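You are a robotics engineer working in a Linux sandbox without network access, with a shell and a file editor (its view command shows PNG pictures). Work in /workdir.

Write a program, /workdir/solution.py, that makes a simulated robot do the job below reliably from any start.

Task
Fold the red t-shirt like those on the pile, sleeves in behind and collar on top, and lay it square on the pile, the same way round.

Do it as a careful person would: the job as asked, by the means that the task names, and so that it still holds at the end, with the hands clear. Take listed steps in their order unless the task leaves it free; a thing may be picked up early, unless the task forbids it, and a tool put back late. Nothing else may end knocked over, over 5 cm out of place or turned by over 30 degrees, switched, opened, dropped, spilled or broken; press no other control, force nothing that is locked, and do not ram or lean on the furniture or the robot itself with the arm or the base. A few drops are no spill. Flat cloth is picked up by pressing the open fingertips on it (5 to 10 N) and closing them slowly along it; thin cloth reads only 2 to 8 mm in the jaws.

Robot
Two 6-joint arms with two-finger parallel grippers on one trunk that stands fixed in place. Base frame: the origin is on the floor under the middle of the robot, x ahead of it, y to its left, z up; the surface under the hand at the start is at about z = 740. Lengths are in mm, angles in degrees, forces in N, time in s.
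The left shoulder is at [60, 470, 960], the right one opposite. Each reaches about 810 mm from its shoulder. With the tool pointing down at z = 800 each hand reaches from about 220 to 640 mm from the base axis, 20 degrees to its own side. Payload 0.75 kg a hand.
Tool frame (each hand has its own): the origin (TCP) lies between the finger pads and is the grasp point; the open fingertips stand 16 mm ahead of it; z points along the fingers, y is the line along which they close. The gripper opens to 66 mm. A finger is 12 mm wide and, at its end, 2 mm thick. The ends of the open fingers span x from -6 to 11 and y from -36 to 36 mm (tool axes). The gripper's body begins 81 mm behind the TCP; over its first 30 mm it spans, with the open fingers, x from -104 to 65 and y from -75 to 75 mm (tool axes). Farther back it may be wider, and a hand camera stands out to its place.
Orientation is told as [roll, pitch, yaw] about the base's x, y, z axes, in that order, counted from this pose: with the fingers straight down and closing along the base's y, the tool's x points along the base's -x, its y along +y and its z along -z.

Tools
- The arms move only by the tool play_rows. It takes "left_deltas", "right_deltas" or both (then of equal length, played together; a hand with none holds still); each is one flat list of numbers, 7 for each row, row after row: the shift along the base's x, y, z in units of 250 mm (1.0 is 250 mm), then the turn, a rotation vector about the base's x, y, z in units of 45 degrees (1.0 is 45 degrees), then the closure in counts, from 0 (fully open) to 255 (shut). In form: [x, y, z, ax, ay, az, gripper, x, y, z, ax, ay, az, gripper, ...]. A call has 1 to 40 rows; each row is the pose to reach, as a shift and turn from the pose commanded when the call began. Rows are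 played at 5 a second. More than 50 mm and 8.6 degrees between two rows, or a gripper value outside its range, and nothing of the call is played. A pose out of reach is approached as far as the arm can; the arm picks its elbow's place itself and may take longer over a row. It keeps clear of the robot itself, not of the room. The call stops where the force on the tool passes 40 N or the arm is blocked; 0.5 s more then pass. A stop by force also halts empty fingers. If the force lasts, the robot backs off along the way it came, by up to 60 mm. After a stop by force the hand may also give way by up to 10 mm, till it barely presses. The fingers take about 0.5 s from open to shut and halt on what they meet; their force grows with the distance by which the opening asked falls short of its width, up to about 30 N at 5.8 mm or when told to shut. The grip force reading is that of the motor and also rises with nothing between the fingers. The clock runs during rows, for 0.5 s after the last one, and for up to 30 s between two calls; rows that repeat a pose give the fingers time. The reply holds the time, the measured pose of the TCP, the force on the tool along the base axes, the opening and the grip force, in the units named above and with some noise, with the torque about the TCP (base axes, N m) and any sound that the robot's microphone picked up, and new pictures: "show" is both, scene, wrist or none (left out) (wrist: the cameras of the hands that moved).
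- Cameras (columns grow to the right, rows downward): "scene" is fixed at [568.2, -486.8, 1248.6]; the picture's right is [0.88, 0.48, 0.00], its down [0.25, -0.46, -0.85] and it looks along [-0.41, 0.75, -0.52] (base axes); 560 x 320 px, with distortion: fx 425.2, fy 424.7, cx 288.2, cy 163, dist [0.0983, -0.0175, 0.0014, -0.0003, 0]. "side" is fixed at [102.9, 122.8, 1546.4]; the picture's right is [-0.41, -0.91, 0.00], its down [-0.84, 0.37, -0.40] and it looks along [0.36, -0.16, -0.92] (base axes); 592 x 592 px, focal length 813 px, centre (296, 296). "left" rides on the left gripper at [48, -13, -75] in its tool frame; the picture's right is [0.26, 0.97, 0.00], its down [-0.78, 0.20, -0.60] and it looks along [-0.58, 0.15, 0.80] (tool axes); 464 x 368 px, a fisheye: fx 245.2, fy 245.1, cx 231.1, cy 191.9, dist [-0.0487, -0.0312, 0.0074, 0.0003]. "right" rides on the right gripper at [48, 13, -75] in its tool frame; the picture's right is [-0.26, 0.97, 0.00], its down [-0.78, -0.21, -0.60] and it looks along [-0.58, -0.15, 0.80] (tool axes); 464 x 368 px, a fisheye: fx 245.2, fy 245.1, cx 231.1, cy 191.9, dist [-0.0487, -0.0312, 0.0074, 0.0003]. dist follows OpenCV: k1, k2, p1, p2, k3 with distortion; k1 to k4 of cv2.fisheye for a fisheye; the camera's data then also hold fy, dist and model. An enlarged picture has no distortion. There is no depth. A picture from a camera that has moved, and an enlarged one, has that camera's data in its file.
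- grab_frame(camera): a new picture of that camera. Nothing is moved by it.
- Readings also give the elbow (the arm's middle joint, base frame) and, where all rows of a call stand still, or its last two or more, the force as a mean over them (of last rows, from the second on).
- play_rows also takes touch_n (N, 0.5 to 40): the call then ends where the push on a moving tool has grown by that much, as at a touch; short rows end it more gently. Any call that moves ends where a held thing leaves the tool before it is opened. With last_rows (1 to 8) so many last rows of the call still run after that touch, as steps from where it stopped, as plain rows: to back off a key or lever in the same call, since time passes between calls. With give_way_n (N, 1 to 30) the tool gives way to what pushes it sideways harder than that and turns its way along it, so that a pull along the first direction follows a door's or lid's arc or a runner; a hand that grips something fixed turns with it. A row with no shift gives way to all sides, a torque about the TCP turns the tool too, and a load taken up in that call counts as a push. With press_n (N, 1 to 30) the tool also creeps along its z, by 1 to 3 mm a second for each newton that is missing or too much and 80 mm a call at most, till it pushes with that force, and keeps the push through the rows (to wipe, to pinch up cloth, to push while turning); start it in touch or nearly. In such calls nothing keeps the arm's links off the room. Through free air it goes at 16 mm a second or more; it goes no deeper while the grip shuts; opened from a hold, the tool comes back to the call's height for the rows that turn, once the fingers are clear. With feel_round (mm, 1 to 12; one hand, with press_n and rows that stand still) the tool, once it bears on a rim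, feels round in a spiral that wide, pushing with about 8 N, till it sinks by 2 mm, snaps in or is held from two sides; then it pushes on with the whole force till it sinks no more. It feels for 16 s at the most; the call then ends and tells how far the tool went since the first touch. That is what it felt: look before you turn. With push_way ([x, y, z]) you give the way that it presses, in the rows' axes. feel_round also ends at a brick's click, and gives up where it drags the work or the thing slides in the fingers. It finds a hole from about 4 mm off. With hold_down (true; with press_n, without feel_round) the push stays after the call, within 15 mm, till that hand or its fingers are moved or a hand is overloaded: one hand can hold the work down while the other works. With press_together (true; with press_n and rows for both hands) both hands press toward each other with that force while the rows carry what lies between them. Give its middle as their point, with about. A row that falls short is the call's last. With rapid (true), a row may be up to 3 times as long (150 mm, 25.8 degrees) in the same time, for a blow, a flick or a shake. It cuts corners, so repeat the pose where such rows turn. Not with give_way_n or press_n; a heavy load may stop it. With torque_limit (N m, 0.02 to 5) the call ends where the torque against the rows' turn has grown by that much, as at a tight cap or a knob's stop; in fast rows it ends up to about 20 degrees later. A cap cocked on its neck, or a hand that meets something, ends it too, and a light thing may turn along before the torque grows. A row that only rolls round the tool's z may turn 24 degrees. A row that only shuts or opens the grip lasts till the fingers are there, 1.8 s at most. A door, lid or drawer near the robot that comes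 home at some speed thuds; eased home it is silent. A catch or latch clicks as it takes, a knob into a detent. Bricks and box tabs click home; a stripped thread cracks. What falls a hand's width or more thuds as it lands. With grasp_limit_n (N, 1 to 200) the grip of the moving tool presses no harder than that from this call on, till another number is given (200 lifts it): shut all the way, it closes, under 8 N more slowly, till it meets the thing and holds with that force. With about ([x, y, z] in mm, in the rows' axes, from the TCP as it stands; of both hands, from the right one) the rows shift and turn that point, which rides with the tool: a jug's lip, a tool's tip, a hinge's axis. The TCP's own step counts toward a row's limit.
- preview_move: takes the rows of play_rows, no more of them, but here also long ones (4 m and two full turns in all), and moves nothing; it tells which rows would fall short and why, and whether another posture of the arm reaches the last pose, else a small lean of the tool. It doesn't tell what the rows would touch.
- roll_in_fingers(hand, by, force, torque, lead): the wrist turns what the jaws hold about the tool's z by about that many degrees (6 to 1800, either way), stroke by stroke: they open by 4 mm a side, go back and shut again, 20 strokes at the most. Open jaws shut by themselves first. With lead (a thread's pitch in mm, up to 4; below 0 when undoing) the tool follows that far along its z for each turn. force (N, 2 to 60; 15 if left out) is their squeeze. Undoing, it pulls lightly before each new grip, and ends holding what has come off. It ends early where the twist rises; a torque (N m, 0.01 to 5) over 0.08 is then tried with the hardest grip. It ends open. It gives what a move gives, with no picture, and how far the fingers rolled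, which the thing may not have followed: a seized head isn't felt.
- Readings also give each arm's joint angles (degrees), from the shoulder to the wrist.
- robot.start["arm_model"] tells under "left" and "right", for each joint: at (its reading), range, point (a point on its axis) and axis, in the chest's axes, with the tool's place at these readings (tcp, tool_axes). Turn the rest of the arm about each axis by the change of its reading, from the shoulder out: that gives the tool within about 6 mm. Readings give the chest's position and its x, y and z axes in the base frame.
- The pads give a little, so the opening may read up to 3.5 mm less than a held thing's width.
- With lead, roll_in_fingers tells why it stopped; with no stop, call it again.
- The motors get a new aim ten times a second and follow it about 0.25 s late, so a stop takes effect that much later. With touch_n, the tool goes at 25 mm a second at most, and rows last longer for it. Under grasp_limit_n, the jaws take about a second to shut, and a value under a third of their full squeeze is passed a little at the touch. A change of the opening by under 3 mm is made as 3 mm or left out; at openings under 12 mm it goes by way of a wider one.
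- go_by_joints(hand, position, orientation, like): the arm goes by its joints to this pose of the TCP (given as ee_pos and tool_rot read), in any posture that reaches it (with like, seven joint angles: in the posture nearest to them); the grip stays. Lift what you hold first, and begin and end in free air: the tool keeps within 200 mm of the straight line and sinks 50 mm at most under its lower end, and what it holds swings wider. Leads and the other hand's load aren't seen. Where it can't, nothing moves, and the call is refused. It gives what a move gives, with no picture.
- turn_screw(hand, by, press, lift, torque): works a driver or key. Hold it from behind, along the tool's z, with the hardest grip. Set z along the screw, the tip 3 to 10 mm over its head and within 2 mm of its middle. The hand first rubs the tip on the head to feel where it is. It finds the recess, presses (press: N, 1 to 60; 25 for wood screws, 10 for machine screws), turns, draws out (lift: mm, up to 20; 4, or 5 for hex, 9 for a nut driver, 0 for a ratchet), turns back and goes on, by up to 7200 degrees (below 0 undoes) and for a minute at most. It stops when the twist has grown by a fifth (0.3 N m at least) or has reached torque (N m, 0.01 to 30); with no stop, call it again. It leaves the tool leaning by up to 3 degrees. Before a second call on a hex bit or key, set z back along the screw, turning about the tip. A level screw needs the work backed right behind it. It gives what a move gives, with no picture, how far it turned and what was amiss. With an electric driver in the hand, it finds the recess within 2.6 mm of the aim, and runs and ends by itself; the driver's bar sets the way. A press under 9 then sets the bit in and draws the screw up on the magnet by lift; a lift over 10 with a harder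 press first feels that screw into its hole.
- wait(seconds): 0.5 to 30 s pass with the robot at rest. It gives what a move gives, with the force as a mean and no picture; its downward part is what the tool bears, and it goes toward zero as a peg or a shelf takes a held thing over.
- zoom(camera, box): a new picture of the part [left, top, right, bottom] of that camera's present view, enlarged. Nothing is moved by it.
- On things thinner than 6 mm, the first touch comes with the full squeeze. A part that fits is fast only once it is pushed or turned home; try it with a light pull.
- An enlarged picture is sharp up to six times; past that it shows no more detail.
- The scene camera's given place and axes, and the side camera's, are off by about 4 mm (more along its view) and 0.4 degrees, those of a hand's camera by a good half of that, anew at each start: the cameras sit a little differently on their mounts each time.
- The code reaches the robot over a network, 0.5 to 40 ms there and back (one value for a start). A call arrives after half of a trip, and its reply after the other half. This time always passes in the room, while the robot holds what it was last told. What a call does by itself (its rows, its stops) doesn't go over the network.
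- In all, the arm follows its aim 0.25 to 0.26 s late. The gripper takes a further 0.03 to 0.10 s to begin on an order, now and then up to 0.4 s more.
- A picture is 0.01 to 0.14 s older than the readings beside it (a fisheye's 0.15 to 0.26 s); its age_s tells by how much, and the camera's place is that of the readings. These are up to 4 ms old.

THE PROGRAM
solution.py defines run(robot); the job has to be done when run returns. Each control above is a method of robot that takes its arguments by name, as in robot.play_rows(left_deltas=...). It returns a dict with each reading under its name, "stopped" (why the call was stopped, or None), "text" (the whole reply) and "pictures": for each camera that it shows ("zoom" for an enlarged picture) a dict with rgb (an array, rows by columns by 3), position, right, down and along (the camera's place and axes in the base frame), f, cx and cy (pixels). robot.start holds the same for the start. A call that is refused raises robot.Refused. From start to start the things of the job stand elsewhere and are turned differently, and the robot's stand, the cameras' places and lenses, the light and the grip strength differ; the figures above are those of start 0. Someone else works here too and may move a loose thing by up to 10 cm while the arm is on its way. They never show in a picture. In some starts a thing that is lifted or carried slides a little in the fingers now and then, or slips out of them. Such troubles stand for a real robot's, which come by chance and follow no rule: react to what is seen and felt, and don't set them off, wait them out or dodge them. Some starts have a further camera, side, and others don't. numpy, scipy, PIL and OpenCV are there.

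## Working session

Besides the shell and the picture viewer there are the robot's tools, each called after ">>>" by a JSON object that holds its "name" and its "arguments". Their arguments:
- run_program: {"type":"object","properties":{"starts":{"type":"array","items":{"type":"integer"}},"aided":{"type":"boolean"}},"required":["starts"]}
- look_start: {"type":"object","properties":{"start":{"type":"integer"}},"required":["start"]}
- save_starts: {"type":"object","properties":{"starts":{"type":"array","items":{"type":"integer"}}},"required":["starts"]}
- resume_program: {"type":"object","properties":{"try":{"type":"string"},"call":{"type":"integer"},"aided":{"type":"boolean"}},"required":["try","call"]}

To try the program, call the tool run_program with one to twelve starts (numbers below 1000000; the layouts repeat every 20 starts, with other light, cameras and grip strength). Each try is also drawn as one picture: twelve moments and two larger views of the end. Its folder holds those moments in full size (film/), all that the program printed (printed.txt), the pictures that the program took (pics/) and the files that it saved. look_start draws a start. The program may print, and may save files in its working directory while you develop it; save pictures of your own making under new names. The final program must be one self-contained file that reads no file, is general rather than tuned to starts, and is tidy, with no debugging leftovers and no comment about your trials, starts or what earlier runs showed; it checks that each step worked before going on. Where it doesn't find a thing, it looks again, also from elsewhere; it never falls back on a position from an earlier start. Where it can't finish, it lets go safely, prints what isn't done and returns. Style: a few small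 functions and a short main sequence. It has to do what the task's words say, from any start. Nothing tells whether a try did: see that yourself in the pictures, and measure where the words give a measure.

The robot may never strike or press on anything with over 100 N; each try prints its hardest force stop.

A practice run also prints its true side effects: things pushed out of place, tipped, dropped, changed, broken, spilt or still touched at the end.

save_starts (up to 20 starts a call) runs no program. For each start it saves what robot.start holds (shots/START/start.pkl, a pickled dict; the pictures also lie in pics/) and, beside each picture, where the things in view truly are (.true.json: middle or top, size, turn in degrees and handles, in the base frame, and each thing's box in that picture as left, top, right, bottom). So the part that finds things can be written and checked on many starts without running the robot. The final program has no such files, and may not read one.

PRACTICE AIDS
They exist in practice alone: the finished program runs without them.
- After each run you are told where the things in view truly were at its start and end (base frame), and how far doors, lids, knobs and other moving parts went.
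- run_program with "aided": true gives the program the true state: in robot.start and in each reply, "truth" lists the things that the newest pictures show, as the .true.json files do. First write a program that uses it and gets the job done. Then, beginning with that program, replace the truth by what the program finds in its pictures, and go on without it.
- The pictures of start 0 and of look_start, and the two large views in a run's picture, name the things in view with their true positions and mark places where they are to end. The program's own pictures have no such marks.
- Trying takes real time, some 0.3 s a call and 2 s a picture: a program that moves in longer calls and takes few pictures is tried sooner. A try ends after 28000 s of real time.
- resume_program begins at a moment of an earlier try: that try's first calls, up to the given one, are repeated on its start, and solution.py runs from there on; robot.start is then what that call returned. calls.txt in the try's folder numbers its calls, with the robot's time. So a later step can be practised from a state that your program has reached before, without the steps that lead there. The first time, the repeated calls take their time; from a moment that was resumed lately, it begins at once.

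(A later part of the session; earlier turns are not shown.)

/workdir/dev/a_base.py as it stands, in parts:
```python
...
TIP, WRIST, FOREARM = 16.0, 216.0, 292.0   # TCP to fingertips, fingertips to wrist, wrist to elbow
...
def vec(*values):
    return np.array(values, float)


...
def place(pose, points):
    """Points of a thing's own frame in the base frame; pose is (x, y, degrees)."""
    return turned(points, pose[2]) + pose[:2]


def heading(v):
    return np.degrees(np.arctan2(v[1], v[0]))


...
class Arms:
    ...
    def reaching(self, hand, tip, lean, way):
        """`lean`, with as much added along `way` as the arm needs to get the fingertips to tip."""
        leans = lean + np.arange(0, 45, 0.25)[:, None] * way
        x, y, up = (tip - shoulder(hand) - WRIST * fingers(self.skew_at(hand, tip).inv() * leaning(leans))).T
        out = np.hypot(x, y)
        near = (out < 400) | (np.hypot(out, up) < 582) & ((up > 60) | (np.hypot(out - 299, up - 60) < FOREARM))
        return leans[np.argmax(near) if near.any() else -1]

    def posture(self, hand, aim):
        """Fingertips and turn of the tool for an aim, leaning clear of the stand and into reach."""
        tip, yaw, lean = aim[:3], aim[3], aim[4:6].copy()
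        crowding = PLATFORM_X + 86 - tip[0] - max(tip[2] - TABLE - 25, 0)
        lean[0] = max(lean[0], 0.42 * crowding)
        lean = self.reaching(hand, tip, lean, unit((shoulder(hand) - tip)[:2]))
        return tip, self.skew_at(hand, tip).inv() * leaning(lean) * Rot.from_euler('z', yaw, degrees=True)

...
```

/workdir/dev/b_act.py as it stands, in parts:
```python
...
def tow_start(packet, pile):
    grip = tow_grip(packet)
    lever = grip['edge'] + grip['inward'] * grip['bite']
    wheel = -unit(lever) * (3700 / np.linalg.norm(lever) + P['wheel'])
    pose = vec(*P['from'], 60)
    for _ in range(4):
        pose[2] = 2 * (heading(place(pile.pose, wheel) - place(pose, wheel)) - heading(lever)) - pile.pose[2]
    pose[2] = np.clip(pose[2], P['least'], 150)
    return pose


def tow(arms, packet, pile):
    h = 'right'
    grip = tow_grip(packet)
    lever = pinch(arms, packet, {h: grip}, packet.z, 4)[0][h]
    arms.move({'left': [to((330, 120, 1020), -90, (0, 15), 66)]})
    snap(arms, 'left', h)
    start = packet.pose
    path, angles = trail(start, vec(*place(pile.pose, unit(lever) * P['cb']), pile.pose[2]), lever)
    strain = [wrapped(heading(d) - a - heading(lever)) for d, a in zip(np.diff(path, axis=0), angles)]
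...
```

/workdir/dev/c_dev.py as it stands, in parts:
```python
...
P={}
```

```bash
cd /workdir; cat dev/c_dev.py dev/e10.py dev/mk.py dev/mock.py
```

```text
import time, builtins, traceback
np.set_printoptions(precision=1, suppress=True, linewidth=220)
def note(*a):
    with open('log.txt','a') as f: builtins.print(*a,file=f)
def snap(arms,*cams):
    for c in cams:
        if c in HANDS or c in arms.fixed_cameras: arms.picture(c)
T0=time.time(); TR={}
def truth(arms,which):
    if which!='folded' and 'red' in TR: t=TR['red']; note('TRUE red',{k:t[k] for k in t if k not in('name','box')})
    if which!='red' and 'top' in TR: t=TR['top']; note('TRUE top',t['centre'],t['yaw']+90,t['tilt'])
_picture=Arms.picture
def picture(s,camera):
    g=s.robot.grab_frame
    class R:
        def grab_frame(_,camera):
            r=g(camera=camera)
            for t in r.get('truth') or []:
                if t['name'].startswith('red'): TR['red']=t
                if t['name'].startswith('folded') and t['centre'][2]>783: TR['top']=t
            return r
    real=s.robot; s.robot=R()
    try: return _picture(s,camera)
    finally: s.robot=real
Arms.picture=picture
_move=Arms.move
def move(s,paths):
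    import sys
    ok=_move(s,paths); l=s.reading; fr=sys._getframe(1)
    for h in paths: note(f"  {fr.f_code.co_name}:{fr.f_lineno} t={l['time_s']:.1f}/{time.time()-T0:.0f} {h[0]} aim={s.aim[h][:6]} lag={s.lag(h)} F={l[h+'_wrist_force']} gap={s.gap(h)}")
    if not ok: note('   >>',[x for x in l['text'].split('\n') if not x.startswith(('left_','right_','time_s','chest'))])
    return ok
Arms.move=move
def variant(robot): return VARIANT.get(tuple(int(round(v)) for v in robot.start['pictures']['scene']['position'][:2]),0)
P={}
BASE=dict(depth=7,gap=38,bite=24,gap2=38,bite2=24,tilt=4,stay=0,s=0.55,arc1=0.65,arc2=0.8,b1=-4,b2=-2,follow=15,spin=5,land1=19,land2=16,sweep2=20,keep=1,w=85,
  spot1=((325,170),(70,20)),spot2=(300,-62),
  ka=45,klean=0,kgap=50,kbite=36,ktilt=8,kstay=0.7,karc=0.85,kpow=1.3,kland=24,kb=24,ksweep=24,kwide=2,ktwist=1,kx=245,kkeep=0.5,kout=15,
  inset=(38,34),extra=3,ttaut=3,tdepth=0,wheel=15,least=52,cb=4,
  cgap=58,cbite=44,ctilt=12,cstay=0.3,ch0=90,ch=125,cpeak=0.5,cland=14,clean=15,crows=1)
BASE['from']=(430,-20)
S1=dict(follow=40,sweep2=30,land2=14); S2=dict(s=0.7,follow=30,spot2=(228,-5)); S3=dict(gap2=32,bite2=18,s=0.4,spot2=(320,-10),spot1=((325,170),(70,75)))
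LOW=dict(karc=0.35,kpow=2); MID=dict(karc=0.58,kpow=1.7); BIG=dict(kgap=60,kbite=46); SMALL=dict(kgap=42,kbite=28)
VAR=[dict(),
 dict(S1,**LOW,ch=100,clean=0),
 dict(S2,**MID,ch=150,clean=30),
 dict(S3,**BIG,cgap=66,cbite=54),
 dict(LOW,**BIG,cstay=0.8),
 dict(S1,**MID,kstay=0,cgap=50,cbite=36),
 dict(S2,**SMALL,kout=30,clean=40),
 dict(S3,**LOW,kstay=1,ktwist=0.5),
 dict(MID,**BIG,kstay=1,stay=0.5),
 dict(S1,ktwist=0.5,kland=34,cland=24),
 dict(S2,**LOW,**SMALL,kwide=-3),
 dict(S3,**MID,kwide=7,ch=150)]
def run(robot):
    P.update(BASE); P.update(VAR[variant(robot)]); note(VAR[variant(robot)])
    arms,shirt=Arms(robot),Shirt()
    try:
        survey(arms,shirt); W=P['w']
        fold_side(arms,shirt,'right',(W,W),vec(228,106,0),vec(205,0,0))
        r=shirt.sides['right']; w=np.clip(2*W+4-r[:2],W-5,W+6)
        fold_side(arms,shirt,'left',w,vec(230,-106,0),vec(205,0,0))
        packet=fold_collar(arms,shirt)
        pile=find_pile(arms)
        turn_round(arms,packet,tow_start(packet,pile))
        tow(arms,packet,pile)
    except Trouble as e: note('ABORT',e); print('ABORT',e)
    except Exception: note(traceback.format_exc()); print('CRASH')
import sys,pickle
# mk.py lib exp starts...
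lib,exp=sys.argv[1:3]; keys={}
for n,i in enumerate(sys.argv[3:]):
    s=pickle.load(open(f'/workdir/shots/{i}/start.pkl','rb')); keys[tuple(int(round(v)) for v in s['pictures']['scene']['position'][:2])]=n
open('/workdir/solution.py','w').write(''.join(open('/workdir/dev/'+l).read()+'\n' for l in lib.split(','))+f'\nVARIANT={keys!r}\n'+open('/workdir/dev/'+exp).read())
import sys,os,pickle,numpy as np,cv2
from scipy.spatial.transform import Rotation as Rot
from cam import start
st=int(sys.argv[1]); os.makedirs('/tmp/mock',exist_ok=True); os.chdir('/tmp/mock'); open('log.txt','w').close()
G={}; exec(compile(open('/workdir/solution.py').read(),'solution.py','exec'),G)
D=G['FINGERS_DOWN']
class Arm:
    def __init__(s,m):
        s.m=m; s.q0=np.radians(m['at']); s.q=s.q0.copy(); s.ax=np.array(m['axis']); s.pt=np.array(m['point'])+[0,0,960]
        s.p0=np.array(m['tcp'])+[0,0,960]; s.R0=Rot.from_matrix(np.array(m['tool_axes']).T); s.rng=np.array(m['range']); s.ext=np.array([[999.,-999]]*7)
    def fk(s,q):
        R=np.eye(3); t=np.zeros(3); A=[];Pt=[]
        for i in range(7):
            A.append(R@s.ax[i]); Pt.append(R@s.pt[i]+t)
            r=Rot.from_rotvec(s.ax[i]*(q[i]-s.q0[i])).as_matrix(); t=t+R@(s.pt[i]-r@s.pt[i]); R=R@r
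        p=R@s.p0+t; A=np.array(A); return p,Rot.from_matrix(R)*s.R0,np.vstack([np.cross(A,p-np.array(Pt)).T,A.T*200])
    def ik(s,p,R):
        for _ in range(30):
            a,b,J=s.fk(s.q); e=np.r_[p-a,(R*b.inv()).as_rotvec()*200]
            if np.linalg.norm(e)<.3: break
            s.q=s.q+np.clip(np.linalg.solve(J.T@J+30*np.eye(7),J.T@e),-.3,.3)
        d=np.degrees(s.q); s.ext[:,0]=np.minimum(s.ext[:,0],d); s.ext[:,1]=np.maximum(s.ext[:,1],d)
        bad=[i for i in range(7) if i!=2 and not s.rng[i,0]+1.5<d[i]<s.rng[i,1]-1.5]
        return (bad,d.round(),round(np.linalg.norm(e))) if bad or np.linalg.norm(e)>2 else None
class Robot:
    class Refused(Exception): pass
    def __init__(s):
        s.start=start(st); s.t=0; s.n=0
        import json,glob
        tr=[t for f in glob.glob(f'/workdir/shots/{st}/pics/*.true.json') for t in (lambda d: d if isinstance(d,list) else d.get('things',d))(json.load(open(f)))]
        s.start['truth']=tr; s.r={k:v for k,v in s.start.items() if k!='pictures'}
        s.arm={h:Arm(s.start['arm_model'][h]) for h in ('left','right')}
        s.cam={}
        for h in s.arm:
            p=s.start['pictures'][h]; R=Rot.from_euler('xyz',s.r[h+'_tool_rot'],degrees=True).as_matrix()
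            s.cam[h]=(R.T@(np.array(p['position'])-s.r[h+'_ee_pos']),{k:R.T@p[k] for k in('right','down','along')})
    def play_rows(s,**kw):
        for h in s.arm:
            if h+'_deltas' not in kw: continue
            rows=np.array(kw[h+'_deltas']).reshape(-1,7); assert len(rows)<=40
            d=np.diff(np.vstack([np.zeros(7),rows]),axis=0); assert np.linalg.norm(d[:,:3],axis=1).max()*250<50,'long'
            p0=np.array(s.r[h+'_ee_pos']); R0=Rot.from_euler('xyz',s.r[h+'_tool_rot'],degrees=True); told=False; Rp=R0
            for row in rows:
                p=p0+row[:3]*250; R=Rot.from_rotvec(np.radians(row[3:6]*45))*R0; assert np.degrees((R*Rp.inv()).magnitude())<8.6; Rp=R
                b=s.arm[h].ik(p,R*D)
                if b and not told:
                    f=sys._getframe(1)
                    while f.f_code.co_name in('move','must'): f=f.f_back
                    print('LIMIT',f.f_code.co_name,f.f_lineno,h,p.round(),b); told=True
            s.r[h+'_ee_pos']=list(p); s.r[h+'_tool_rot']=list(R.as_euler('xyz',degrees=True)); s.r[h+'_wrist_force']=[0,0,7]; s.r[h+'_finger_gap']=max(5.5,66*(1-rows[-1,6]/255))
        os.environ.get('ROWS') and print(sys._getframe(3).f_code.co_name,len(rows),end='; '); s.t+=len(rows)*.2+.5; s.n+=1; s.r['time_s']=s.t; s.r['text']=''; return dict(s.r)
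    def grab_frame(s,camera):
        p=dict(s.start['pictures'][camera]); s.n+=1
        if camera in s.cam:
            R=Rot.from_euler('xyz',s.r[camera+'_tool_rot'],degrees=True).as_matrix(); o,A=s.cam[camera]
            p['position']=list(R@o+s.r[camera+'_ee_pos']); p.update({k:list(R@v) for k,v in A.items()})
        im=np.full_like(p['rgb'],(200,180,140))
        for poly,z in WORLD():
            X=np.dstack(np.meshgrid(np.arange(poly[:,0].min(),poly[:,0].max(),.5),np.arange(poly[:,1].min(),poly[:,1].max(),.5)))
            m=np.zeros(X.shape[:2],np.uint8); cv2.fillPoly(m,[np.int32((poly-X[0,0])*2)],1); Q=X[m>0]
            u,v=G['pixels'](p,np.c_[Q,np.full(len(Q),z)]); u=np.int32(u+.5); v=np.int32(v+.5); ok=(u>=0)&(v>=0)&(u<im.shape[1])&(v<im.shape[0])
            k=np.zeros(im.shape[:2],np.uint8); k[v[ok],u[ok]]=1; im[cv2.morphologyEx(k,cv2.MORPH_CLOSE,np.ones((3,3)))>0]=(190,70,65)
        p['rgb']=im; return {**s.r,'pictures':{camera:p}}
true=G['Shirt'](); true.pose=np.array([190.,0,0]); rb=Robot()
pl=max((t for t in rb.start['truth'] if t['name'].startswith('folded')),key=lambda t:t['centre'][2],default=dict(centre=[450,-480,792],yaw=-90)); PILE=np.array([*pl['centre'][:2],pl['yaw']+90])
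W={'t':true}
def WORLD(): return [(W['t'].outline(),742),(G['place'](PILE,np.array([(-115,-95),(115,-95),(115,95),(-115,95.)])),802)]
_s,_f=G['slide'],G['fold']
def slide(arms,shirt,pose,*a,**k): r=_s(arms,shirt,pose,*a,**k); W['t'].pose=pose.copy(); return r
def fold(arms,shirt,grips,crease,pose,*z):
    r=_f(arms,shirt,grips,crease,pose,*z); true.pose=pose.copy(); a,b=crease
    if abs(a[0]-b[0])>100: true.sides['left' if a[1]>0 else 'right']=np.array([abs(a[1]),abs(b[1])])
    else: W['t']=G['Packet'](np.r_[G['place'](pose,(108,0)),pose[2]+180],747,(0,0))
    return r
G['slide'],G['fold']=slide,fold
G['run'](rb); print(st,'time',round(rb.t),'calls',rb.n,'pile',PILE)
if len(sys.argv)>2:
    for h in rb.arm: print(h,rb.arm[h].ext.round().T)
```

View /workdir/runs/012_start1/film.png

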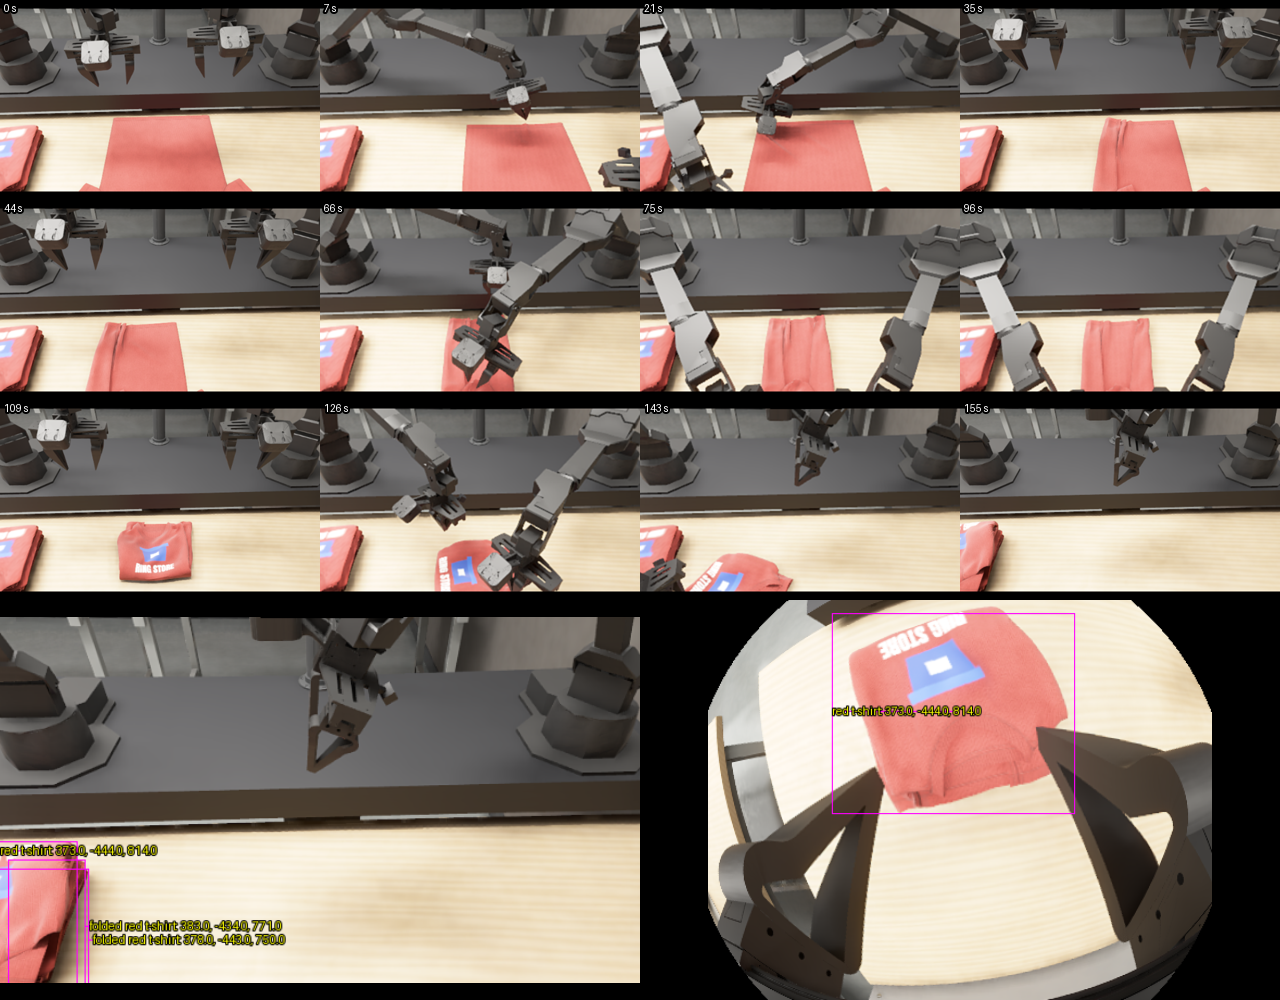

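```bash
cd /workdir; cat runs/012_start1/log.txt | cut -c1-220 | tail -60; cat dev/sv.py dev/mix.py dev/at.py
```

```text
  pinch:493 t=88.1/1039 r aim=[ 613.8  -86.9  759.9 -109.4    6.6  -12.3] lag=[-2.1 -6.4 -3.4] F=[-4.5, -2.4, 0.6] gap=48.0
  pinch:494 t=89.2/1061 r aim=[ 610.4  -81.4  736.9 -109.4    6.6  -12.3] lag=[ 4.1 -5.4  6.6] F=[2.8, -0.2, 6.4] gap=48.0
  pinch:497 t=96.2/1191 r aim=[ 610.4  -81.4  734.6 -109.4    6.6  -12.3] lag=[ 1.1 -0.3  5.4] F=[2.6, 1.1, 7.1] gap=2.8
  pinch:498 t=97.2/1209 r aim=[ 608.3  -87.8  751.  -109.4    6.6  -12.3] lag=[-7.3 -0.2 -6.8] F=[-5.8, -4.0, 1.7] gap=2.8
pinch right 1 2.8 {'gap': 42, 'bite': 28, 'tilt': 4, 'stay': 0}
  fold:537 t=98.7/1238 l aim=[651.7  32.1 751.  112.    0.   10. ] lag=[-2.1  4.1 -2. ] F=[-5.4, 3.0, 5.5] gap=1.2
  fold:537 t=98.7/1238 r aim=[ 630.2 -101.   751.  -112.     0.   -10. ] lag=[-5.   0.7 -2.7] F=[1.0, -0.1, 1.1] gap=2.8
  fold:539 t=104.0/1324 l aim=[250.3  32.1 761.   68.    0.   10. ] lag=[-0.9  0.9  5.2] F=[-0.1, -0.6, 1.2] gap=1.0
  fold:539 t=104.0/1324 r aim=[ 271.8 -101.   761.   -68.     0.   -10. ] lag=[1.3 0.  6.6] F=[0.2, 1.5, 2.4] gap=2.5
landed [1.0, 2.5]
  fold:541 t=106.6/1360 l aim=[229.9  40.3 861.   68.    0.   10. ] lag=[ -2.8   9.3 -10.3] F=[1.1, 0.0, -1.9] gap=22.0
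  fold:541 t=106.6/1360 r aim=[ 251.4 -109.2  861.   -68.     0.   -10. ] lag=[-1.2 -8.1 -6.9] F=[-0.6, -1.3, -2.4] gap=21.5
  survey:399 t=109.3/1363 l aim=[ 300.  200. 1010.    0.    0.    0.] lag=[-3.5 -0.1 -6.5] F=[0.5, 0.5, -3.2] gap=66.0
  survey:399 t=109.3/1363 r aim=[ 300. -200. 1010.    0.    0.    0.] lag=[-2.6  1.6 -5. ] F=[0.1, 0.8, -1.4] gap=65.5
survey [335.2 -18.3 176.3] None [215.1 212.5] seen 0.89 [array([ 4.2,  0.5, -2.1]), array([ 2.1, -2.1,  3.7])]
TRUE red {'centre': [341.0, -24.0, 754.0], 'corners': [[429.0, 75.0, 746.0], [233.0, 100.0, 751.0], [222.0, -118.0, 742.0], [432.0, -117.0, 748.0]], 'top_z': 790.0, 'own_corners': [[223.0, -68.0, 752.0], [235.0, 62.0, 75
  look_down:414 t=112.1/1370 r aim=[ 470. -430. 1001.    0.   22.    0.] lag=[-1.8  0.3  1.1] F=[-6.2, -0.3, -1.8] gap=65.5
pile [ 353.9 -456.2    9.3] [216.9 178.5] 0.91
  look_down:414 t=113.5/1373 r aim=[ 423.9 -456.2 1001.     0.    22.     0. ] lag=[ 1.   3.2 -1.7] F=[5.1, 0.5, 0.7] gap=65.5
pile [ 358.1 -453.7    7.4] [208.3 173.9] 0.9
  find_pile:424 t=115.2/1376 r aim=[ 358.1 -453.7  910.     7.4    0.     0. ] lag=[-0.3  1.3  3.3] F=[3.9, 0.1, 0.6] gap=65.5
near [ 357.8 -452.4  913.3] [ 2.2 -1.9  3.7]
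  find_pile:424 t=116.8/1380 r aim=[ 306.3 -521.   845.     7.4    0.     0. ] lag=[-1.1  3.8  7.9] F=[0.9, 1.3, 1.0] gap=65.5
near [ 305.3 -517.2  852.9] [ 1.7 -2.4  3.7]
  find_pile:427 t=117.9/1383 r aim=[ 306.3 -521.   935.     7.4    0.     0. ] lag=[-6.4  3.4 -0.9] F=[-0.7, 1.2, -2.2] gap=65.5
TRUE top [376.0, -444.0, 792.0] 5.0 0
spin [335.2 -18.3 176.3] [430.  -20.   89.4] [ 82.6 -84.2] 40.73476056432037
  slide:461 t=125.6/1476 l aim=[530.6  58.8 851.  -49.2   0.    0. ] lag=[ -6.    2.2 -20.6] F=[2.1, -1.3, -1.9] gap=0.0
  slide:461 t=125.6/1476 r aim=[347.4 -99.2 851.  -49.2   0.    0. ] lag=[ -2.1  -8.2 -12.3] F=[0.0, -0.3, -1.6] gap=0.0
  survey:399 t=128.5/1481 l aim=[ 300.  200. 1010.    0.    0.    0.] lag=[ 3.4 -2.8 -1. ] F=[3.6, -2.4, 0.0] gap=66.0
  survey:399 t=128.5/1481 r aim=[ 300. -200. 1010.    0.    0.    0.] lag=[-0.6  3.3 -0.9] F=[1.2, 2.7, -0.6] gap=66.0
survey [421.8 -19.5  91. ] None [216.1 214.2] seen 0.91 [array([ 4.2,  0.5, -2.1]), array([ 2.1, -2.1,  3.7])]
TRUE red {'centre': [424.0, -30.0, 753.0], 'corners': [[528.0, -111.0, 746.0], [541.0, 87.0, 753.0], [323.0, 86.0, 742.0], [338.0, -128.0, 743.0]], 'top_z': 779.0, 'own_corners': [[373.0, 87.0, 752.0], [508.0, 76.0, 762.
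  pinch:486 t=131.7/1488 r aim=[ 519.4 -114.8  783.    46.     5.3  -11.8] lag=[-1.8  0.   3.6] F=[1.8, 1.3, 0.8] gap=57.0
shift right [0.1 9.5] lean [  5.3 -11.8]
  pinch:493 t=132.8/1497 r aim=[ 521.4 -105.4  763.    46.     5.3  -11.8] lag=[-1.9 -5.9 -0.9] F=[-3.9, -3.1, 1.5] gap=57.0
  pinch:494 t=133.8/1508 r aim=[521.5 -99.4 740.   46.    5.3 -11.8] lag=[-1.  -6.3  5.4] F=[-7.4, -6.9, 8.2] gap=57.0
  pinch:497 t=135.5/1538 r aim=[515.3 -93.5 735.2  46.    5.3 -11.8] lag=[ 1.3 -1.7  9. ] F=[-2.2, -1.5, 9.5] gap=8.5
  pinch:498 t=136.5/1554 r aim=[513.4 -99.4 751.   46.    5.3 -11.8] lag=[-2.3 -0.9 -6. ] F=[6.0, 5.4, 1.8] gap=8.5
pinch right 0 8.5 {'gap': 58, 'bite': 44, 'tilt': 12, 'stay': 0.3}
  tow:630 t=139.4/1600 l aim=[ 330.  120. 1020.  -90.    0.   15.] lag=[-3.5  2.2 -0.6] F=[-3.5, 2.6, -1.3] gap=66.0
tow [421.8 -19.5  91. ] [ 376. -444.    5.] [-76.9 -76. ] [-27.6 -28.  -28.  -27.9 -28.1 -28.4 -28.6 -28.1] [[ 499.   517.1  513.   488.4  444.7  383.1  306. ]
 [ -95.1 -181.8 -267.8 -349.1 -421.9 -482.2 -526.4]]
  tow:649 t=143.3/1657 r aim=[ 513.  -267.8  793.4   17.3    7.3  -23.9] lag=[-6.8  1.7 -8.5] F=[6.0, 2.1, -2.6] gap=8.0
  tow:649 t=143.3/1657 l aim=[ 330.  -20. 1020.  -90.    0.   25.] lag=[-0.6  4.1 -5. ] F=[-2.1, 3.9, -1.5] gap=66.0
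TRUE red {'centre': [468.0, -178.0, 757.0], 'corners': [[626.0, -131.0, 753.0], [433.0, -28.0, 742.0], [350.0, -227.0, 743.0], [492.0, -282.0, 791.0]], 'top_z': 808.0, 'own_corners': [[479.0, -50.0, 751.0], [588.0, -122.
TRUE top [376.0, -444.0, 792.0] 5.0 0
  tow:649 t=145.6/1687 r aim=[ 475.9 -374.5  848.8   -1.3   -0.7  -25. ] lag=[-1.8  3.4 -4. ] F=[3.6, 0.5, -1.8] gap=8.0
TRUE red {'centre': [467.0, -302.0, 776.0], 'corners': [[628.0, -322.0, 753.0], [485.0, -158.0, 742.0], [348.0, -322.0, 757.0], [456.0, -383.0, 851.0]], 'top_z': 868.0, 'own_corners': [[519.0, -196.0, 751.0], [597.0, -29
TRUE top [376.0, -444.0, 792.0] 5.0 0
  tow:649 t=147.8/1721 r aim=[ 405.5 -463.7  871.6  -20.3   -8.8  -23.4] lag=[-1.3  4.1  1.4] F=[3.9, -0.2, -1.4] gap=7.8
TRUE red {'centre': [439.0, -383.0, 809.0], 'corners': [[552.0, -477.0, 751.0], [518.0, -273.0, 742.0], [335.0, -330.0, 807.0], [385.0, -464.0, 877.0]], 'top_z': 896.0, 'own_corners': [[536.0, -317.0, 752.0], [543.0, -44
TRUE top [376.0, -444.0, 792.0] 5.0 0
  tow:649 t=150.0/1756 r aim=[ 306.  -526.4  814.   -40.   -16.2  -19.1] lag=[0.5 4.3 6.6] F=[2.3, -0.3, -1.2] gap=7.8
TRUE red {'centre': [373.0, -444.0, 815.0], 'corners': [[495.0, -544.0, 795.0], [491.0, -341.0, 789.0], [277.0, -364.0, 812.0], [297.0, -534.0, 841.0]], 'top_z': 848.0, 'own_corners': [[495.0, -394.0, 807.0], [487.0, -51
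TRUE top [376.0, -444.0, 792.0] 5.0 0
  tow:655 t=152.7/1788 r aim=[ 280.3 -557.1  924.   -40.     0.     0. ] lag=[-3.2  4.  -0.8] F=[-0.5, -0.2, -2.0] gap=29.8
  look_down:414 t=154.8/1791 r aim=[ 446. -444. 1001.    0.   22.    0.] lag=[-2.7 -0.6  1.2] F=[-4.7, -0.1, -1.3] gap=66.0
TRUE red {'centre': [373.0, -444.0, 814.0], 'corners': [[495.0, -544.0, 795.0], [490.0, -341.0, 789.0], [277.0, -364.0, 812.0], [287.0, -546.0, 823.0]], 'top_z': 848.0, 'own_corners': [[495.0, -394.0, 807.0], [487.0, -51
TRUE top [376.0, -444.0, 792.0] 5.0 0
import sys,glob
from cam import *; from montage import montage
# rectified side (or left cam) views at each survey
run=sys.argv[1]; idx=[int(i) for i in sys.argv[2].split(',')]; cols=int(sys.argv[3]); w=int(sys.argv[4]); ims=[];L=[]
for st in sys.argv[5:]:
    d=f'/workdir/runs/{run}_start{st}/pics/'; fs=sorted(glob.glob(d+'*_side.png'))
    for i in idx:
        if i>=len(fs): ims.append(np.zeros((300,300,3),np.uint8)); L.append(''); continue
        ims.append(topview(load(fs[i]),z=748,x0=180,x1=680,y0=-230,y1=230,s=1.3)); L.append(f'{st} s{i}')
montage(ims,'/workdir/dev/m1.png',cols,w,L)
import sys,glob
from cam import *; from montage import montage
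run=sys.argv[1]; ims=[];L=[]; what=sys.argv[2].split(','); cols=int(sys.argv[3]); w=int(sys.argv[4])
for st in sys.argv[5:]:
    d=f'/workdir/runs/{run}_start{st}/pics/'
    for k in what:
        cam={'s':'side','l':'left','r':'right','e':'right','c':'scene'}[k[0]]; fs=sorted(glob.glob(d+f'*_{cam}.png'))
        try: f=fs[int(k[1:] or -1)]
        except IndexError: ims.append(np.zeros((300,330,3),np.uint8)); L.append(''); continue
        p=load(f); c=p['position']
        if k[0]=='s': im=topview(p,z=750,x0=190,x1=690,y0=-275,y1=275,s=1.6)
        elif k[0]=='e':
            import re
            t=open(f'/workdir/runs/{run}_start{st}/printed.txt').read()
            im=topview(p,z=815,x0=c[0]-250,x1=c[0]+130,y0=c[1]-210,y1=c[1]+210,s=1.25)
        elif k[0]=='c': im=p['rgb'][:,:350]
        else: im=p['rgb'][0:320,55:405]
        ims.append(im); L.append(f'{st} {f[-len(cam)-8:-4]}')
montage(ims,'/workdir/dev/m1.png',cols,w,L)
import sys,glob
from cam import *; from montage import montage
# pictures of the hand cameras that follow the n-th side survey picture: at.py run n count cols w starts
run=sys.argv[1]; n=int(sys.argv[2]); cnt=int(sys.argv[3]); cols=int(sys.argv[4]); w=int(sys.argv[5]); ims=[];L=[]
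for st in sys.argv[6:]:
    d=f'/workdir/runs/{run}_start{st}/pics/'; k=sorted(glob.glob(d+'*_side.png'))[n][-12:-9]
    fs=[f for f in sorted(glob.glob(d+'*.png')) if f.split('/')[-1][:3]>k and ('left' in f or 'right' in f)][:cnt]
    for f in fs: ims.append(load(f)['rgb'][40:330,60:400]); L.append(st+' '+f.split('/')[-1][:-4])
montage(ims,'/workdir/dev/m1.png',cols,w,L)
```

```bash
cd /workdir; python3 - <<'E'
import re
p='dev/a_base.py'; s=open(p).read()
old=s[s.index("        out = np.hypot(x, y)\n        near ="):s.index("    def posture")]
new='''        out = np.maximum(np.hypot(x, y), 400)
        beyond = np.maximum(np.hypot(out, up) - 582, np.hypot(out - 299, np.minimum(up - 60, 0)) - FOREARM)
        return leans[np.argmin(np.maximum(beyond, 0))]

'''
s=s.replace(old,new); open(p,'w').write(s)
p='dev/b_act.py'; s=open(p).read()
old=s[s.index("    pose = vec(*P['from'], 60)"):s.index("def tow(arms")]
new='''    pose = vec(*P['from'], 60)
    for _ in range(4):
        pose[2] = 2 * (heading(place(pile.pose, wheel) - place(pose, wheel)) - heading(lever)) - pile.pose[2]
    pose[2] = np.clip(pose[2], P['least'], 128)
    pose[:2] -= np.interp(pose[2], (90, 128), (0, 32))
    return pose


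'''
s=s.replace(old,new); open(p,'w').write(s)
E
sed -i "s/vec(228,106,0),vec(205,0,0))/vec(228,106,0),vec(203,0,0))/; s/vec(230,-106,0),vec(205,0,0))/vec(230,-106,0),vec(196,0,0))/" dev/e10.py
python3 dev/mk.py a_base.py,b_act.py,c_dev.py e10.py 2 4 8 10 18 9 15 12 79 7 3 31; cd dev; for s in 2 4 8 10 18 9 15 12 79 7 3 31; do python3 mock.py $s 2>&1 | tail -5; grep -h "^spin\|Trace\|ABORT" /tmp/mock/log.txt; done
```

```text
2 time 113 calls 96 pile [ 305. -353.    1.]
spin [351.    3.1 179.9] [421.9 -28.1  99.7] [ 70.7 -61.2] 49.00181390943135
4 time 113 calls 96 pile [ 390. -422.  -27.]
spin [353.6  -0.8 179.9] [398. -52. 128.] [ 70.9 -61.2] 49.03696391729997
8 time 112 calls 96 pile [ 355. -356.   -8.]
spin [354.6  -0.1 179.9] [398. -52. 128.] [ 70.6 -60.9] 49.116348508738724
10 time 113 calls 96 pile [ 383. -409.  -30.]
spin [353.6   2.  180. ] [398. -52. 128.] [ 70.9 -61.5] 49.03784721276753
18 time 112 calls 96 pile [ 307. -377.    1.]
spin [353.9  -1.  179.9] [414.5 -35.5 108.4] [ 70.7 -61. ] 49.08118046381469
9 time 113 calls 96 pile [ 342. -442.   16.]
spin [356.9  -0.1 179.9] [429.4 -20.6  90.8] [ 71.1 -61.2] 49.13641607854527
15 time 112 calls 96 pile [ 449. -423.   -5.]
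spin [354.6  -0.4 179.9] [398. -52. 128.] [ 70.5 -61. ] 49.02355394548454
12 time 114 calls 96 pile [ 450 -480    0]
spin [353.3  -0.1 179.9] [398. -52. 128.] [ 70.6 -60.9] 49.133382403505436
79 time 112 calls 96 pile [ 374. -435.  -18.]
spin [353.7  -0.2 180. ] [398. -52. 128.] [ 70.8 -61.2] 49.146208511272846
7 time 113 calls 96 pile [ 404. -438.  -18.]
spin [350.6  -5.6 179.9] [398. -52. 128.] [ 70.7 -61.2] 48.97484754959521
3 time 112 calls 96 pile [ 430. -405.    3.]
spin [351.3   1.8 179.9] [398. -52. 128.] [ 70.9 -61.3] 49.07063744505942
31 time 113 calls 96 pile [ 404. -440.   27.]
spin [351.4  -4.1 179.9] [423.  -27.   98.4] [ 70.9 -61.3] 49.06677264527917
```

>>> {"name": "run_program", "arguments": {"starts": [2,4,8,10,18,9,15,12,79,7,3,31], "aided": true}}

```text
start 2: the program ran to its end; ended at 134 s after 98 calls; force stops 0; side effects: none; picture: runs/013_start2/film.png
truly, at the start (base frame, mm): red t-shirt middle [421.0, 0.0, 742.0], its own corners (two of the hem, then the upper outer ends) [[189.0, -167.0, 742.0], [190.0, 166.0, 742.0], [536.0, 252.0, 743.0], [536.0, -253.0, 743.0]], the middle of its top edge [624.0, 0.0, 742.0], 100% lying open; folded red t-shirt middle [305.0, -353.0, 792.0], turned -89.0 degrees; folded red t-shirt middle [312.0, -346.0, 771.0], turned -88.0 degrees; folded red t-shirt middle [305.0, -354.0, 750.0], turned -90.0 degrees
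truly, at the end (base frame, mm): red t-shirt middle [302.0, -358.0, 814.0], its own corners (two of the hem, then the upper outer ends) [[423.0, -311.0, 814.0], [422.0, -395.0, 814.0], [313.0, -357.0, 807.0], [287.0, -359.0, 815.0]], the middle of its top edge [396.0, -370.0, 808.0], 31% lying open; folded red t-shirt middle [305.0, -353.0, 792.0], turned -89.0 degrees; folded red t-shirt middle [312.0, -346.0, 771.0], turned -88.0 degrees; folded red t-shirt middle [305.0, -354.0, 750.0], turned -90.0 degrees

start 4: the program ran to its end; ended at 150 s after 103 calls; force stops 0; side effects: none; picture: runs/013_start4/film.png
truly, at the start (base frame, mm): red t-shirt middle [421.0, 0.0, 742.0], its own corners (two of the hem, then the upper outer ends) [[189.0, -167.0, 742.0], [190.0, 166.0, 742.0], [536.0, 252.0, 743.0], [536.0, -253.0, 743.0]], the middle of its top edge [624.0, 0.0, 742.0], 100% lying open; folded red t-shirt middle [390.0, -422.0, 792.0], turned -117.0 degrees; folded red t-shirt middle [395.0, -416.0, 771.0], turned -116.0 degrees; folded red t-shirt middle [387.0, -419.0, 750.0], turned -119.0 degrees
truly, at the end (base frame, mm): red t-shirt middle [359.0, -408.0, 814.0], its own corners (two of the hem, then the upper outer ends) [[502.0, -446.0, 812.0], [447.0, -507.0, 814.0], [328.0, -394.0, 815.0], [337.0, -450.0, 820.0]], the middle of its top edge [412.0, -462.0, 808.0], 31% lying open; folded red t-shirt middle [372.0, -431.0, 792.0], turned -125.0 degrees; folded red t-shirt middle [391.0, -422.0, 771.0], turned -120.0 degrees; folded red t-shirt middle [386.0, -420.0, 750.0], turned -119.0 degrees

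start 8: the program ran to its end; ended at 96 s after 66 calls; force stops 0; side effects: none; picture: runs/013_start8/film.png
truly, at the start (base frame, mm): red t-shirt middle [421.0, 0.0, 742.0], its own corners (two of the hem, then the upper outer ends) [[189.0, -167.0, 742.0], [190.0, 166.0, 742.0], [536.0, 252.0, 743.0], [536.0, -253.0, 743.0]], the middle of its top edge [624.0, 0.0, 742.0], 100% lying open; folded red t-shirt middle [355.0, -356.0, 792.0], turned -98.0 degrees; folded red t-shirt middle [361.0, -358.0, 771.0], turned -97.0 degrees; folded red t-shirt middle [354.0, -365.0, 750.0], turned -100.0 degrees
truly, at the end (base frame, mm): red t-shirt middle [410.0, 2.0, 749.0], its own corners (two of the hem, then the upper outer ends) [[206.0, -77.0, 764.0], [190.0, -14.0, 759.0], [542.0, 39.0, 757.0], [481.0, 53.0, 755.0]], the middle of its top edge [599.0, 56.0, 742.0], 47% lying open; folded red t-shirt middle [361.0, -358.0, 771.0], turned -97.0 degrees; folded red t-shirt middle [355.0, -356.0, 792.0], turned -98.0 degrees; folded red t-shirt middle [354.0, -365.0, 750.0], turned -100.0 degrees
ABORT lower

start 10: the program ran to its end; ended at 150 s after 107 calls; force stops 0; side effects: none; picture: runs/013_start10/film.png
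truly, at the start (base frame, mm): red t-shirt middle [421.0, 0.0, 742.0], its own corners (two of the hem, then the upper outer ends) [[190.0, -167.0, 742.0], [190.0, 166.0, 742.0], [536.0, 252.0, 743.0], [536.0, -252.0, 743.0]], the middle of its top edge [624.0, 0.0, 742.0], 100% lying open; folded red t-shirt middle [383.0, -409.0, 792.0], turned -120.0 degrees; folded red t-shirt middle [388.0, -403.0, 771.0], turned -118.0 degrees; folded red t-shirt middle [380.0, -406.0, 750.0], turned -121.0 degrees
truly, at the end (base frame, mm): red t-shirt middle [386.0, -438.0, 817.0], its own corners (two of the hem, then the upper outer ends) [[447.0, -553.0, 754.0], [409.0, -537.0, 808.0], [332.0, -423.0, 815.0], [375.0, -431.0, 828.0]], the middle of its top edge [387.0, -496.0, 820.0], 25% lying open; folded red t-shirt middle [310.0, -449.0, 792.0], turned -125.0 degrees; folded red t-shirt middle [378.0, -411.0, 794.0], turned -120.0 degrees; folded red t-shirt middle [379.0, -407.0, 750.0], turned -121.0 degrees
ABORT release

start 18: the program ran to its end; ended at 142 s after 96 calls; force stops 0; side effects: none; picture: runs/013_start18/film.png
truly, at the start (base frame, mm): red t-shirt middle [421.0, 0.0, 742.0], its own corners (two of the hem, then the upper outer ends) [[189.0, -167.0, 742.0], [190.0, 166.0, 742.0], [536.0, 252.0, 743.0], [536.0, -253.0, 743.0]], the middle of its top edge [624.0, 0.0, 742.0], 100% lying open; folded red t-shirt middle [307.0, -377.0, 792.0], turned -89.0 degrees; folded red t-shirt middle [314.0, -371.0, 771.0], turned -88.0 degrees; folded red t-shirt middle [307.0, -379.0, 750.0], turned -91.0 degrees
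truly, at the end (base frame, mm): red t-shirt middle [295.0, -376.0, 812.0], its own corners (two of the hem, then the upper outer ends) [[430.0, -333.0, 811.0], [433.0, -417.0, 808.0], [267.0, -373.0, 809.0], [293.0, -424.0, 816.0]], the middle of its top edge [373.0, -393.0, 808.0], 33% lying open; folded red t-shirt middle [307.0, -377.0, 792.0], turned -89.0 degrees; folded red t-shirt middle [314.0, -371.0, 771.0], turned -88.0 degrees; folded red t-shirt middle [307.0, -379.0, 750.0], turned -91.0 degrees

start 9: the program ran to its end; ended at 143 s after 97 calls; force stops 0; side effects: none; picture: runs/013_start9/film.png
truly, at the start (base frame, mm): red t-shirt middle [421.0, 0.0, 742.0], its own corners (two of the hem, then the upper outer ends) [[189.0, -167.0, 742.0], [190.0, 166.0, 742.0], [536.0, 252.0, 743.0], [536.0, -253.0, 743.0]], the middle of its top edge [624.0, 0.0, 742.0], 100% lying open; folded red t-shirt middle [342.0, -442.0, 792.0], turned -74.0 degrees; folded red t-shirt middle [347.0, -434.0, 771.0], turned -73.0 degrees
truly, at the end (base frame, mm): red t-shirt middle [322.0, -434.0, 813.0], its own corners (two of the hem, then the upper outer ends) [[439.0, -340.0, 801.0], [461.0, -432.0, 812.0], [294.0, -424.0, 807.0], [310.0, -457.0, 812.0]], the middle of its top edge [393.0, -402.0, 808.0], 31% lying open; folded red t-shirt middle [342.0, -442.0, 792.0], turned -74.0 degrees; folded red t-shirt middle [347.0, -434.0, 771.0], turned -73.0 degrees; folded red t-shirt middle [344.0, -439.0, 750.0], turned -76.0 degrees

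start 15: the program ran to its end; ended at 161 s after 110 calls; force stops 0; side effects: none; picture: runs/013_start15/film.png
truly, at the start (base frame, mm): red t-shirt middle [421.0, 0.0, 742.0], its own corners (two of the hem, then the upper outer ends) [[189.0, -167.0, 742.0], [190.0, 166.0, 742.0], [536.0, 252.0, 743.0], [536.0, -253.0, 743.0]], the middle of its top edge [624.0, 0.0, 742.0], 100% lying open; folded red t-shirt middle [449.0, -423.0, 792.0], turned -95.0 degrees; folded red t-shirt middle [455.0, -422.0, 771.0], turned -94.0 degrees; folded red t-shirt middle [449.0, -430.0, 750.0], turned -97.0 degrees
truly, at the end (base frame, mm): red t-shirt middle [439.0, -432.0, 812.0], its own corners (two of the hem, then the upper outer ends) [[582.0, -391.0, 791.0], [546.0, -491.0, 823.0], [419.0, -415.0, 812.0], [418.0, -421.0, 813.0]], the middle of its top edge [501.0, -491.0, 815.0], 33% lying open; folded red t-shirt middle [442.0, -435.0, 792.0], turned -103.0 degrees; folded red t-shirt middle [455.0, -426.0, 771.0], turned -95.0 degrees; folded red t-shirt middle [449.0, -430.0, 750.0], turned -97.0 degrees

start 12: the program ran to its end; ended at 95 s after 69 calls; force stops 0; side effects: give tee is still touched; picture: runs/013_start12/film.png
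truly, at the start (base frame, mm): red t-shirt middle [421.0, 0.0, 742.0], its own corners (two of the hem, then the upper outer ends) [[190.0, -167.0, 742.0], [190.0, 166.0, 742.0], [536.0, 252.0, 743.0], [536.0, -252.0, 743.0]], the middle of its top edge [624.0, 0.0, 742.0], 100% lying open
truly, at the end (base frame, mm): red t-shirt middle [469.0, -15.0, 747.0], its own corners (two of the hem, then the upper outer ends) [[248.0, -52.0, 763.0], [249.0, 26.0, 759.0], [587.0, -73.0, 758.0], [588.0, 48.0, 749.0]], the middle of its top edge [667.0, -9.0, 742.0], 49% lying open; folded red t-shirt middle [461.0, -415.0, 771.0], turned -112.0 degrees; folded red t-shirt middle [456.0, -419.0, 792.0], turned -113.0 degrees; folded red t-shirt middle [453.0, -417.0, 750.0], turned -115.0 degrees
ABORT pull

start 79: the program ran to its end; ended at 70 s after 56 calls; force stops 0; side effects: give tee is still touched; picture: runs/013_start79/film.png
truly, at the start (base frame, mm): red t-shirt middle [421.0, 0.0, 742.0], its own corners (two of the hem, then the upper outer ends) [[189.0, -167.0, 742.0], [190.0, 166.0, 742.0], [536.0, 252.0, 743.0], [536.0, -253.0, 743.0]], the middle of its top edge [624.0, 0.0, 742.0], 100% lying open; folded red t-shirt middle [374.0, -435.0, 792.0], turned -108.0 degrees; folded red t-shirt middle [379.0, -434.0, 771.0], turned -107.0 degrees
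truly, at the end (base frame, mm): red t-shirt middle [413.0, -6.0, 748.0], its own corners (two of the hem, then the upper outer ends) [[243.0, -5.0, 756.0], [192.0, 6.0, 759.0], [522.0, -60.0, 769.0], [467.0, 17.0, 759.0]], the middle of its top edge [603.0, -1.0, 743.0], 46% lying open; folded red t-shirt middle [379.0, -434.0, 771.0], turned -107.0 degrees; folded red t-shirt middle [374.0, -435.0, 792.0], turned -108.0 degrees; folded red t-shirt middle [372.0, -437.0, 750.0], turned -110.0 degrees
ABORT pull

start 7: the program ran to its end; ended at 140 s after 96 calls; force stops 0; side effects: none; picture: runs/013_start7/film.png
truly, at the start (base frame, mm): red t-shirt middle [421.0, 0.0, 742.0], its own corners (two of the hem, then the upper outer ends) [[189.0, -167.0, 742.0], [190.0, 166.0, 742.0], [536.0, 252.0, 743.0], [536.0, -253.0, 743.0]], the middle of its top edge [624.0, 0.0, 742.0], 100% lying open; folded red t-shirt middle [404.0, -438.0, 792.0], turned -108.0 degrees; folded red t-shirt middle [409.0, -438.0, 771.0], turned -106.0 degrees; folded red t-shirt middle [402.0, -440.0, 750.0], turned -109.0 degrees
truly, at the end (base frame, mm): red t-shirt middle [438.0, -434.0, 821.0], its own corners (two of the hem, then the upper outer ends) [[504.0, -439.0, 765.0], [496.0, -496.0, 768.0], [482.0, -435.0, 826.0], [442.0, -436.0, 844.0]], the middle of its top edge [510.0, -469.0, 776.0], 21% lying open; folded red t-shirt middle [371.0, -455.0, 798.0], turned -93.0 degrees; folded red t-shirt middle [395.0, -445.0, 750.0], turned -113.0 degrees; folded red t-shirt middle [302.0, -496.0, 793.0], turned -109.0 degrees

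start 3: the program ran to its end; ended at 140 s after 102 calls; force stops 0; side effects: none; picture: runs/013_start3/film.png
truly, at the start (base frame, mm): red t-shirt middle [421.0, 0.0, 742.0], its own corners (two of the hem, then the upper outer ends) [[189.0, -167.0, 742.0], [190.0, 166.0, 742.0], [536.0, 252.0, 743.0], [536.0, -253.0, 743.0]], the middle of its top edge [624.0, 0.0, 742.0], 100% lying open; folded red t-shirt middle [430.0, -405.0, 792.0], turned -87.0 degrees; folded red t-shirt middle [437.0, -397.0, 771.0], turned -85.0 degrees; folded red t-shirt middle [432.0, -405.0, 750.0], turned -88.0 degrees
truly, at the end (base frame, mm): red t-shirt middle [425.0, -396.0, 811.0], its own corners (two of the hem, then the upper outer ends) [[553.0, -332.0, 791.0], [556.0, -441.0, 808.0], [424.0, -368.0, 807.0], [429.0, -458.0, 819.0]], the middle of its top edge [510.0, -412.0, 808.0], 31% lying open; folded red t-shirt middle [426.0, -412.0, 792.0], turned -90.0 degrees; folded red t-shirt middle [437.0, -397.0, 771.0], turned -86.0 degrees; folded red t-shirt middle [432.0, -405.0, 750.0], turned -88.0 degrees

start 31: the program ran to its end; ended at 126 s after 97 calls; force stops 0; side effects: none; picture: runs/013_start31/film.png
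truly, at the start (base frame, mm): red t-shirt middle [421.0, 0.0, 742.0], its own corners (two of the hem, then the upper outer ends) [[189.0, -167.0, 742.0], [190.0, 166.0, 742.0], [536.0, 252.0, 743.0], [536.0, -253.0, 743.0]], the middle of its top edge [624.0, 0.0, 742.0], 100% lying open; folded red t-shirt middle [404.0, -440.0, 792.0], turned -63.0 degrees; folded red t-shirt middle [406.0, -437.0, 771.0], turned -62.0 degrees; folded red t-shirt middle [405.0, -446.0, 750.0], turned -64.0 degrees
truly, at the end (base frame, mm): red t-shirt middle [393.0, -430.0, 813.0], its own corners (two of the hem, then the upper outer ends) [[488.0, -336.0, 815.0], [520.0, -407.0, 813.0], [377.0, -406.0, 807.0], [426.0, -458.0, 817.0]], the middle of its top edge [472.0, -393.0, 808.0], 30% lying open; folded red t-shirt middle [404.0, -440.0, 792.0], turned -63.0 degrees; folded red t-shirt middle [406.0, -437.0, 771.0], turned -62.0 degrees; folded red t-shirt middle [405.0, -446.0, 750.0], turned -64.0 degrees
```

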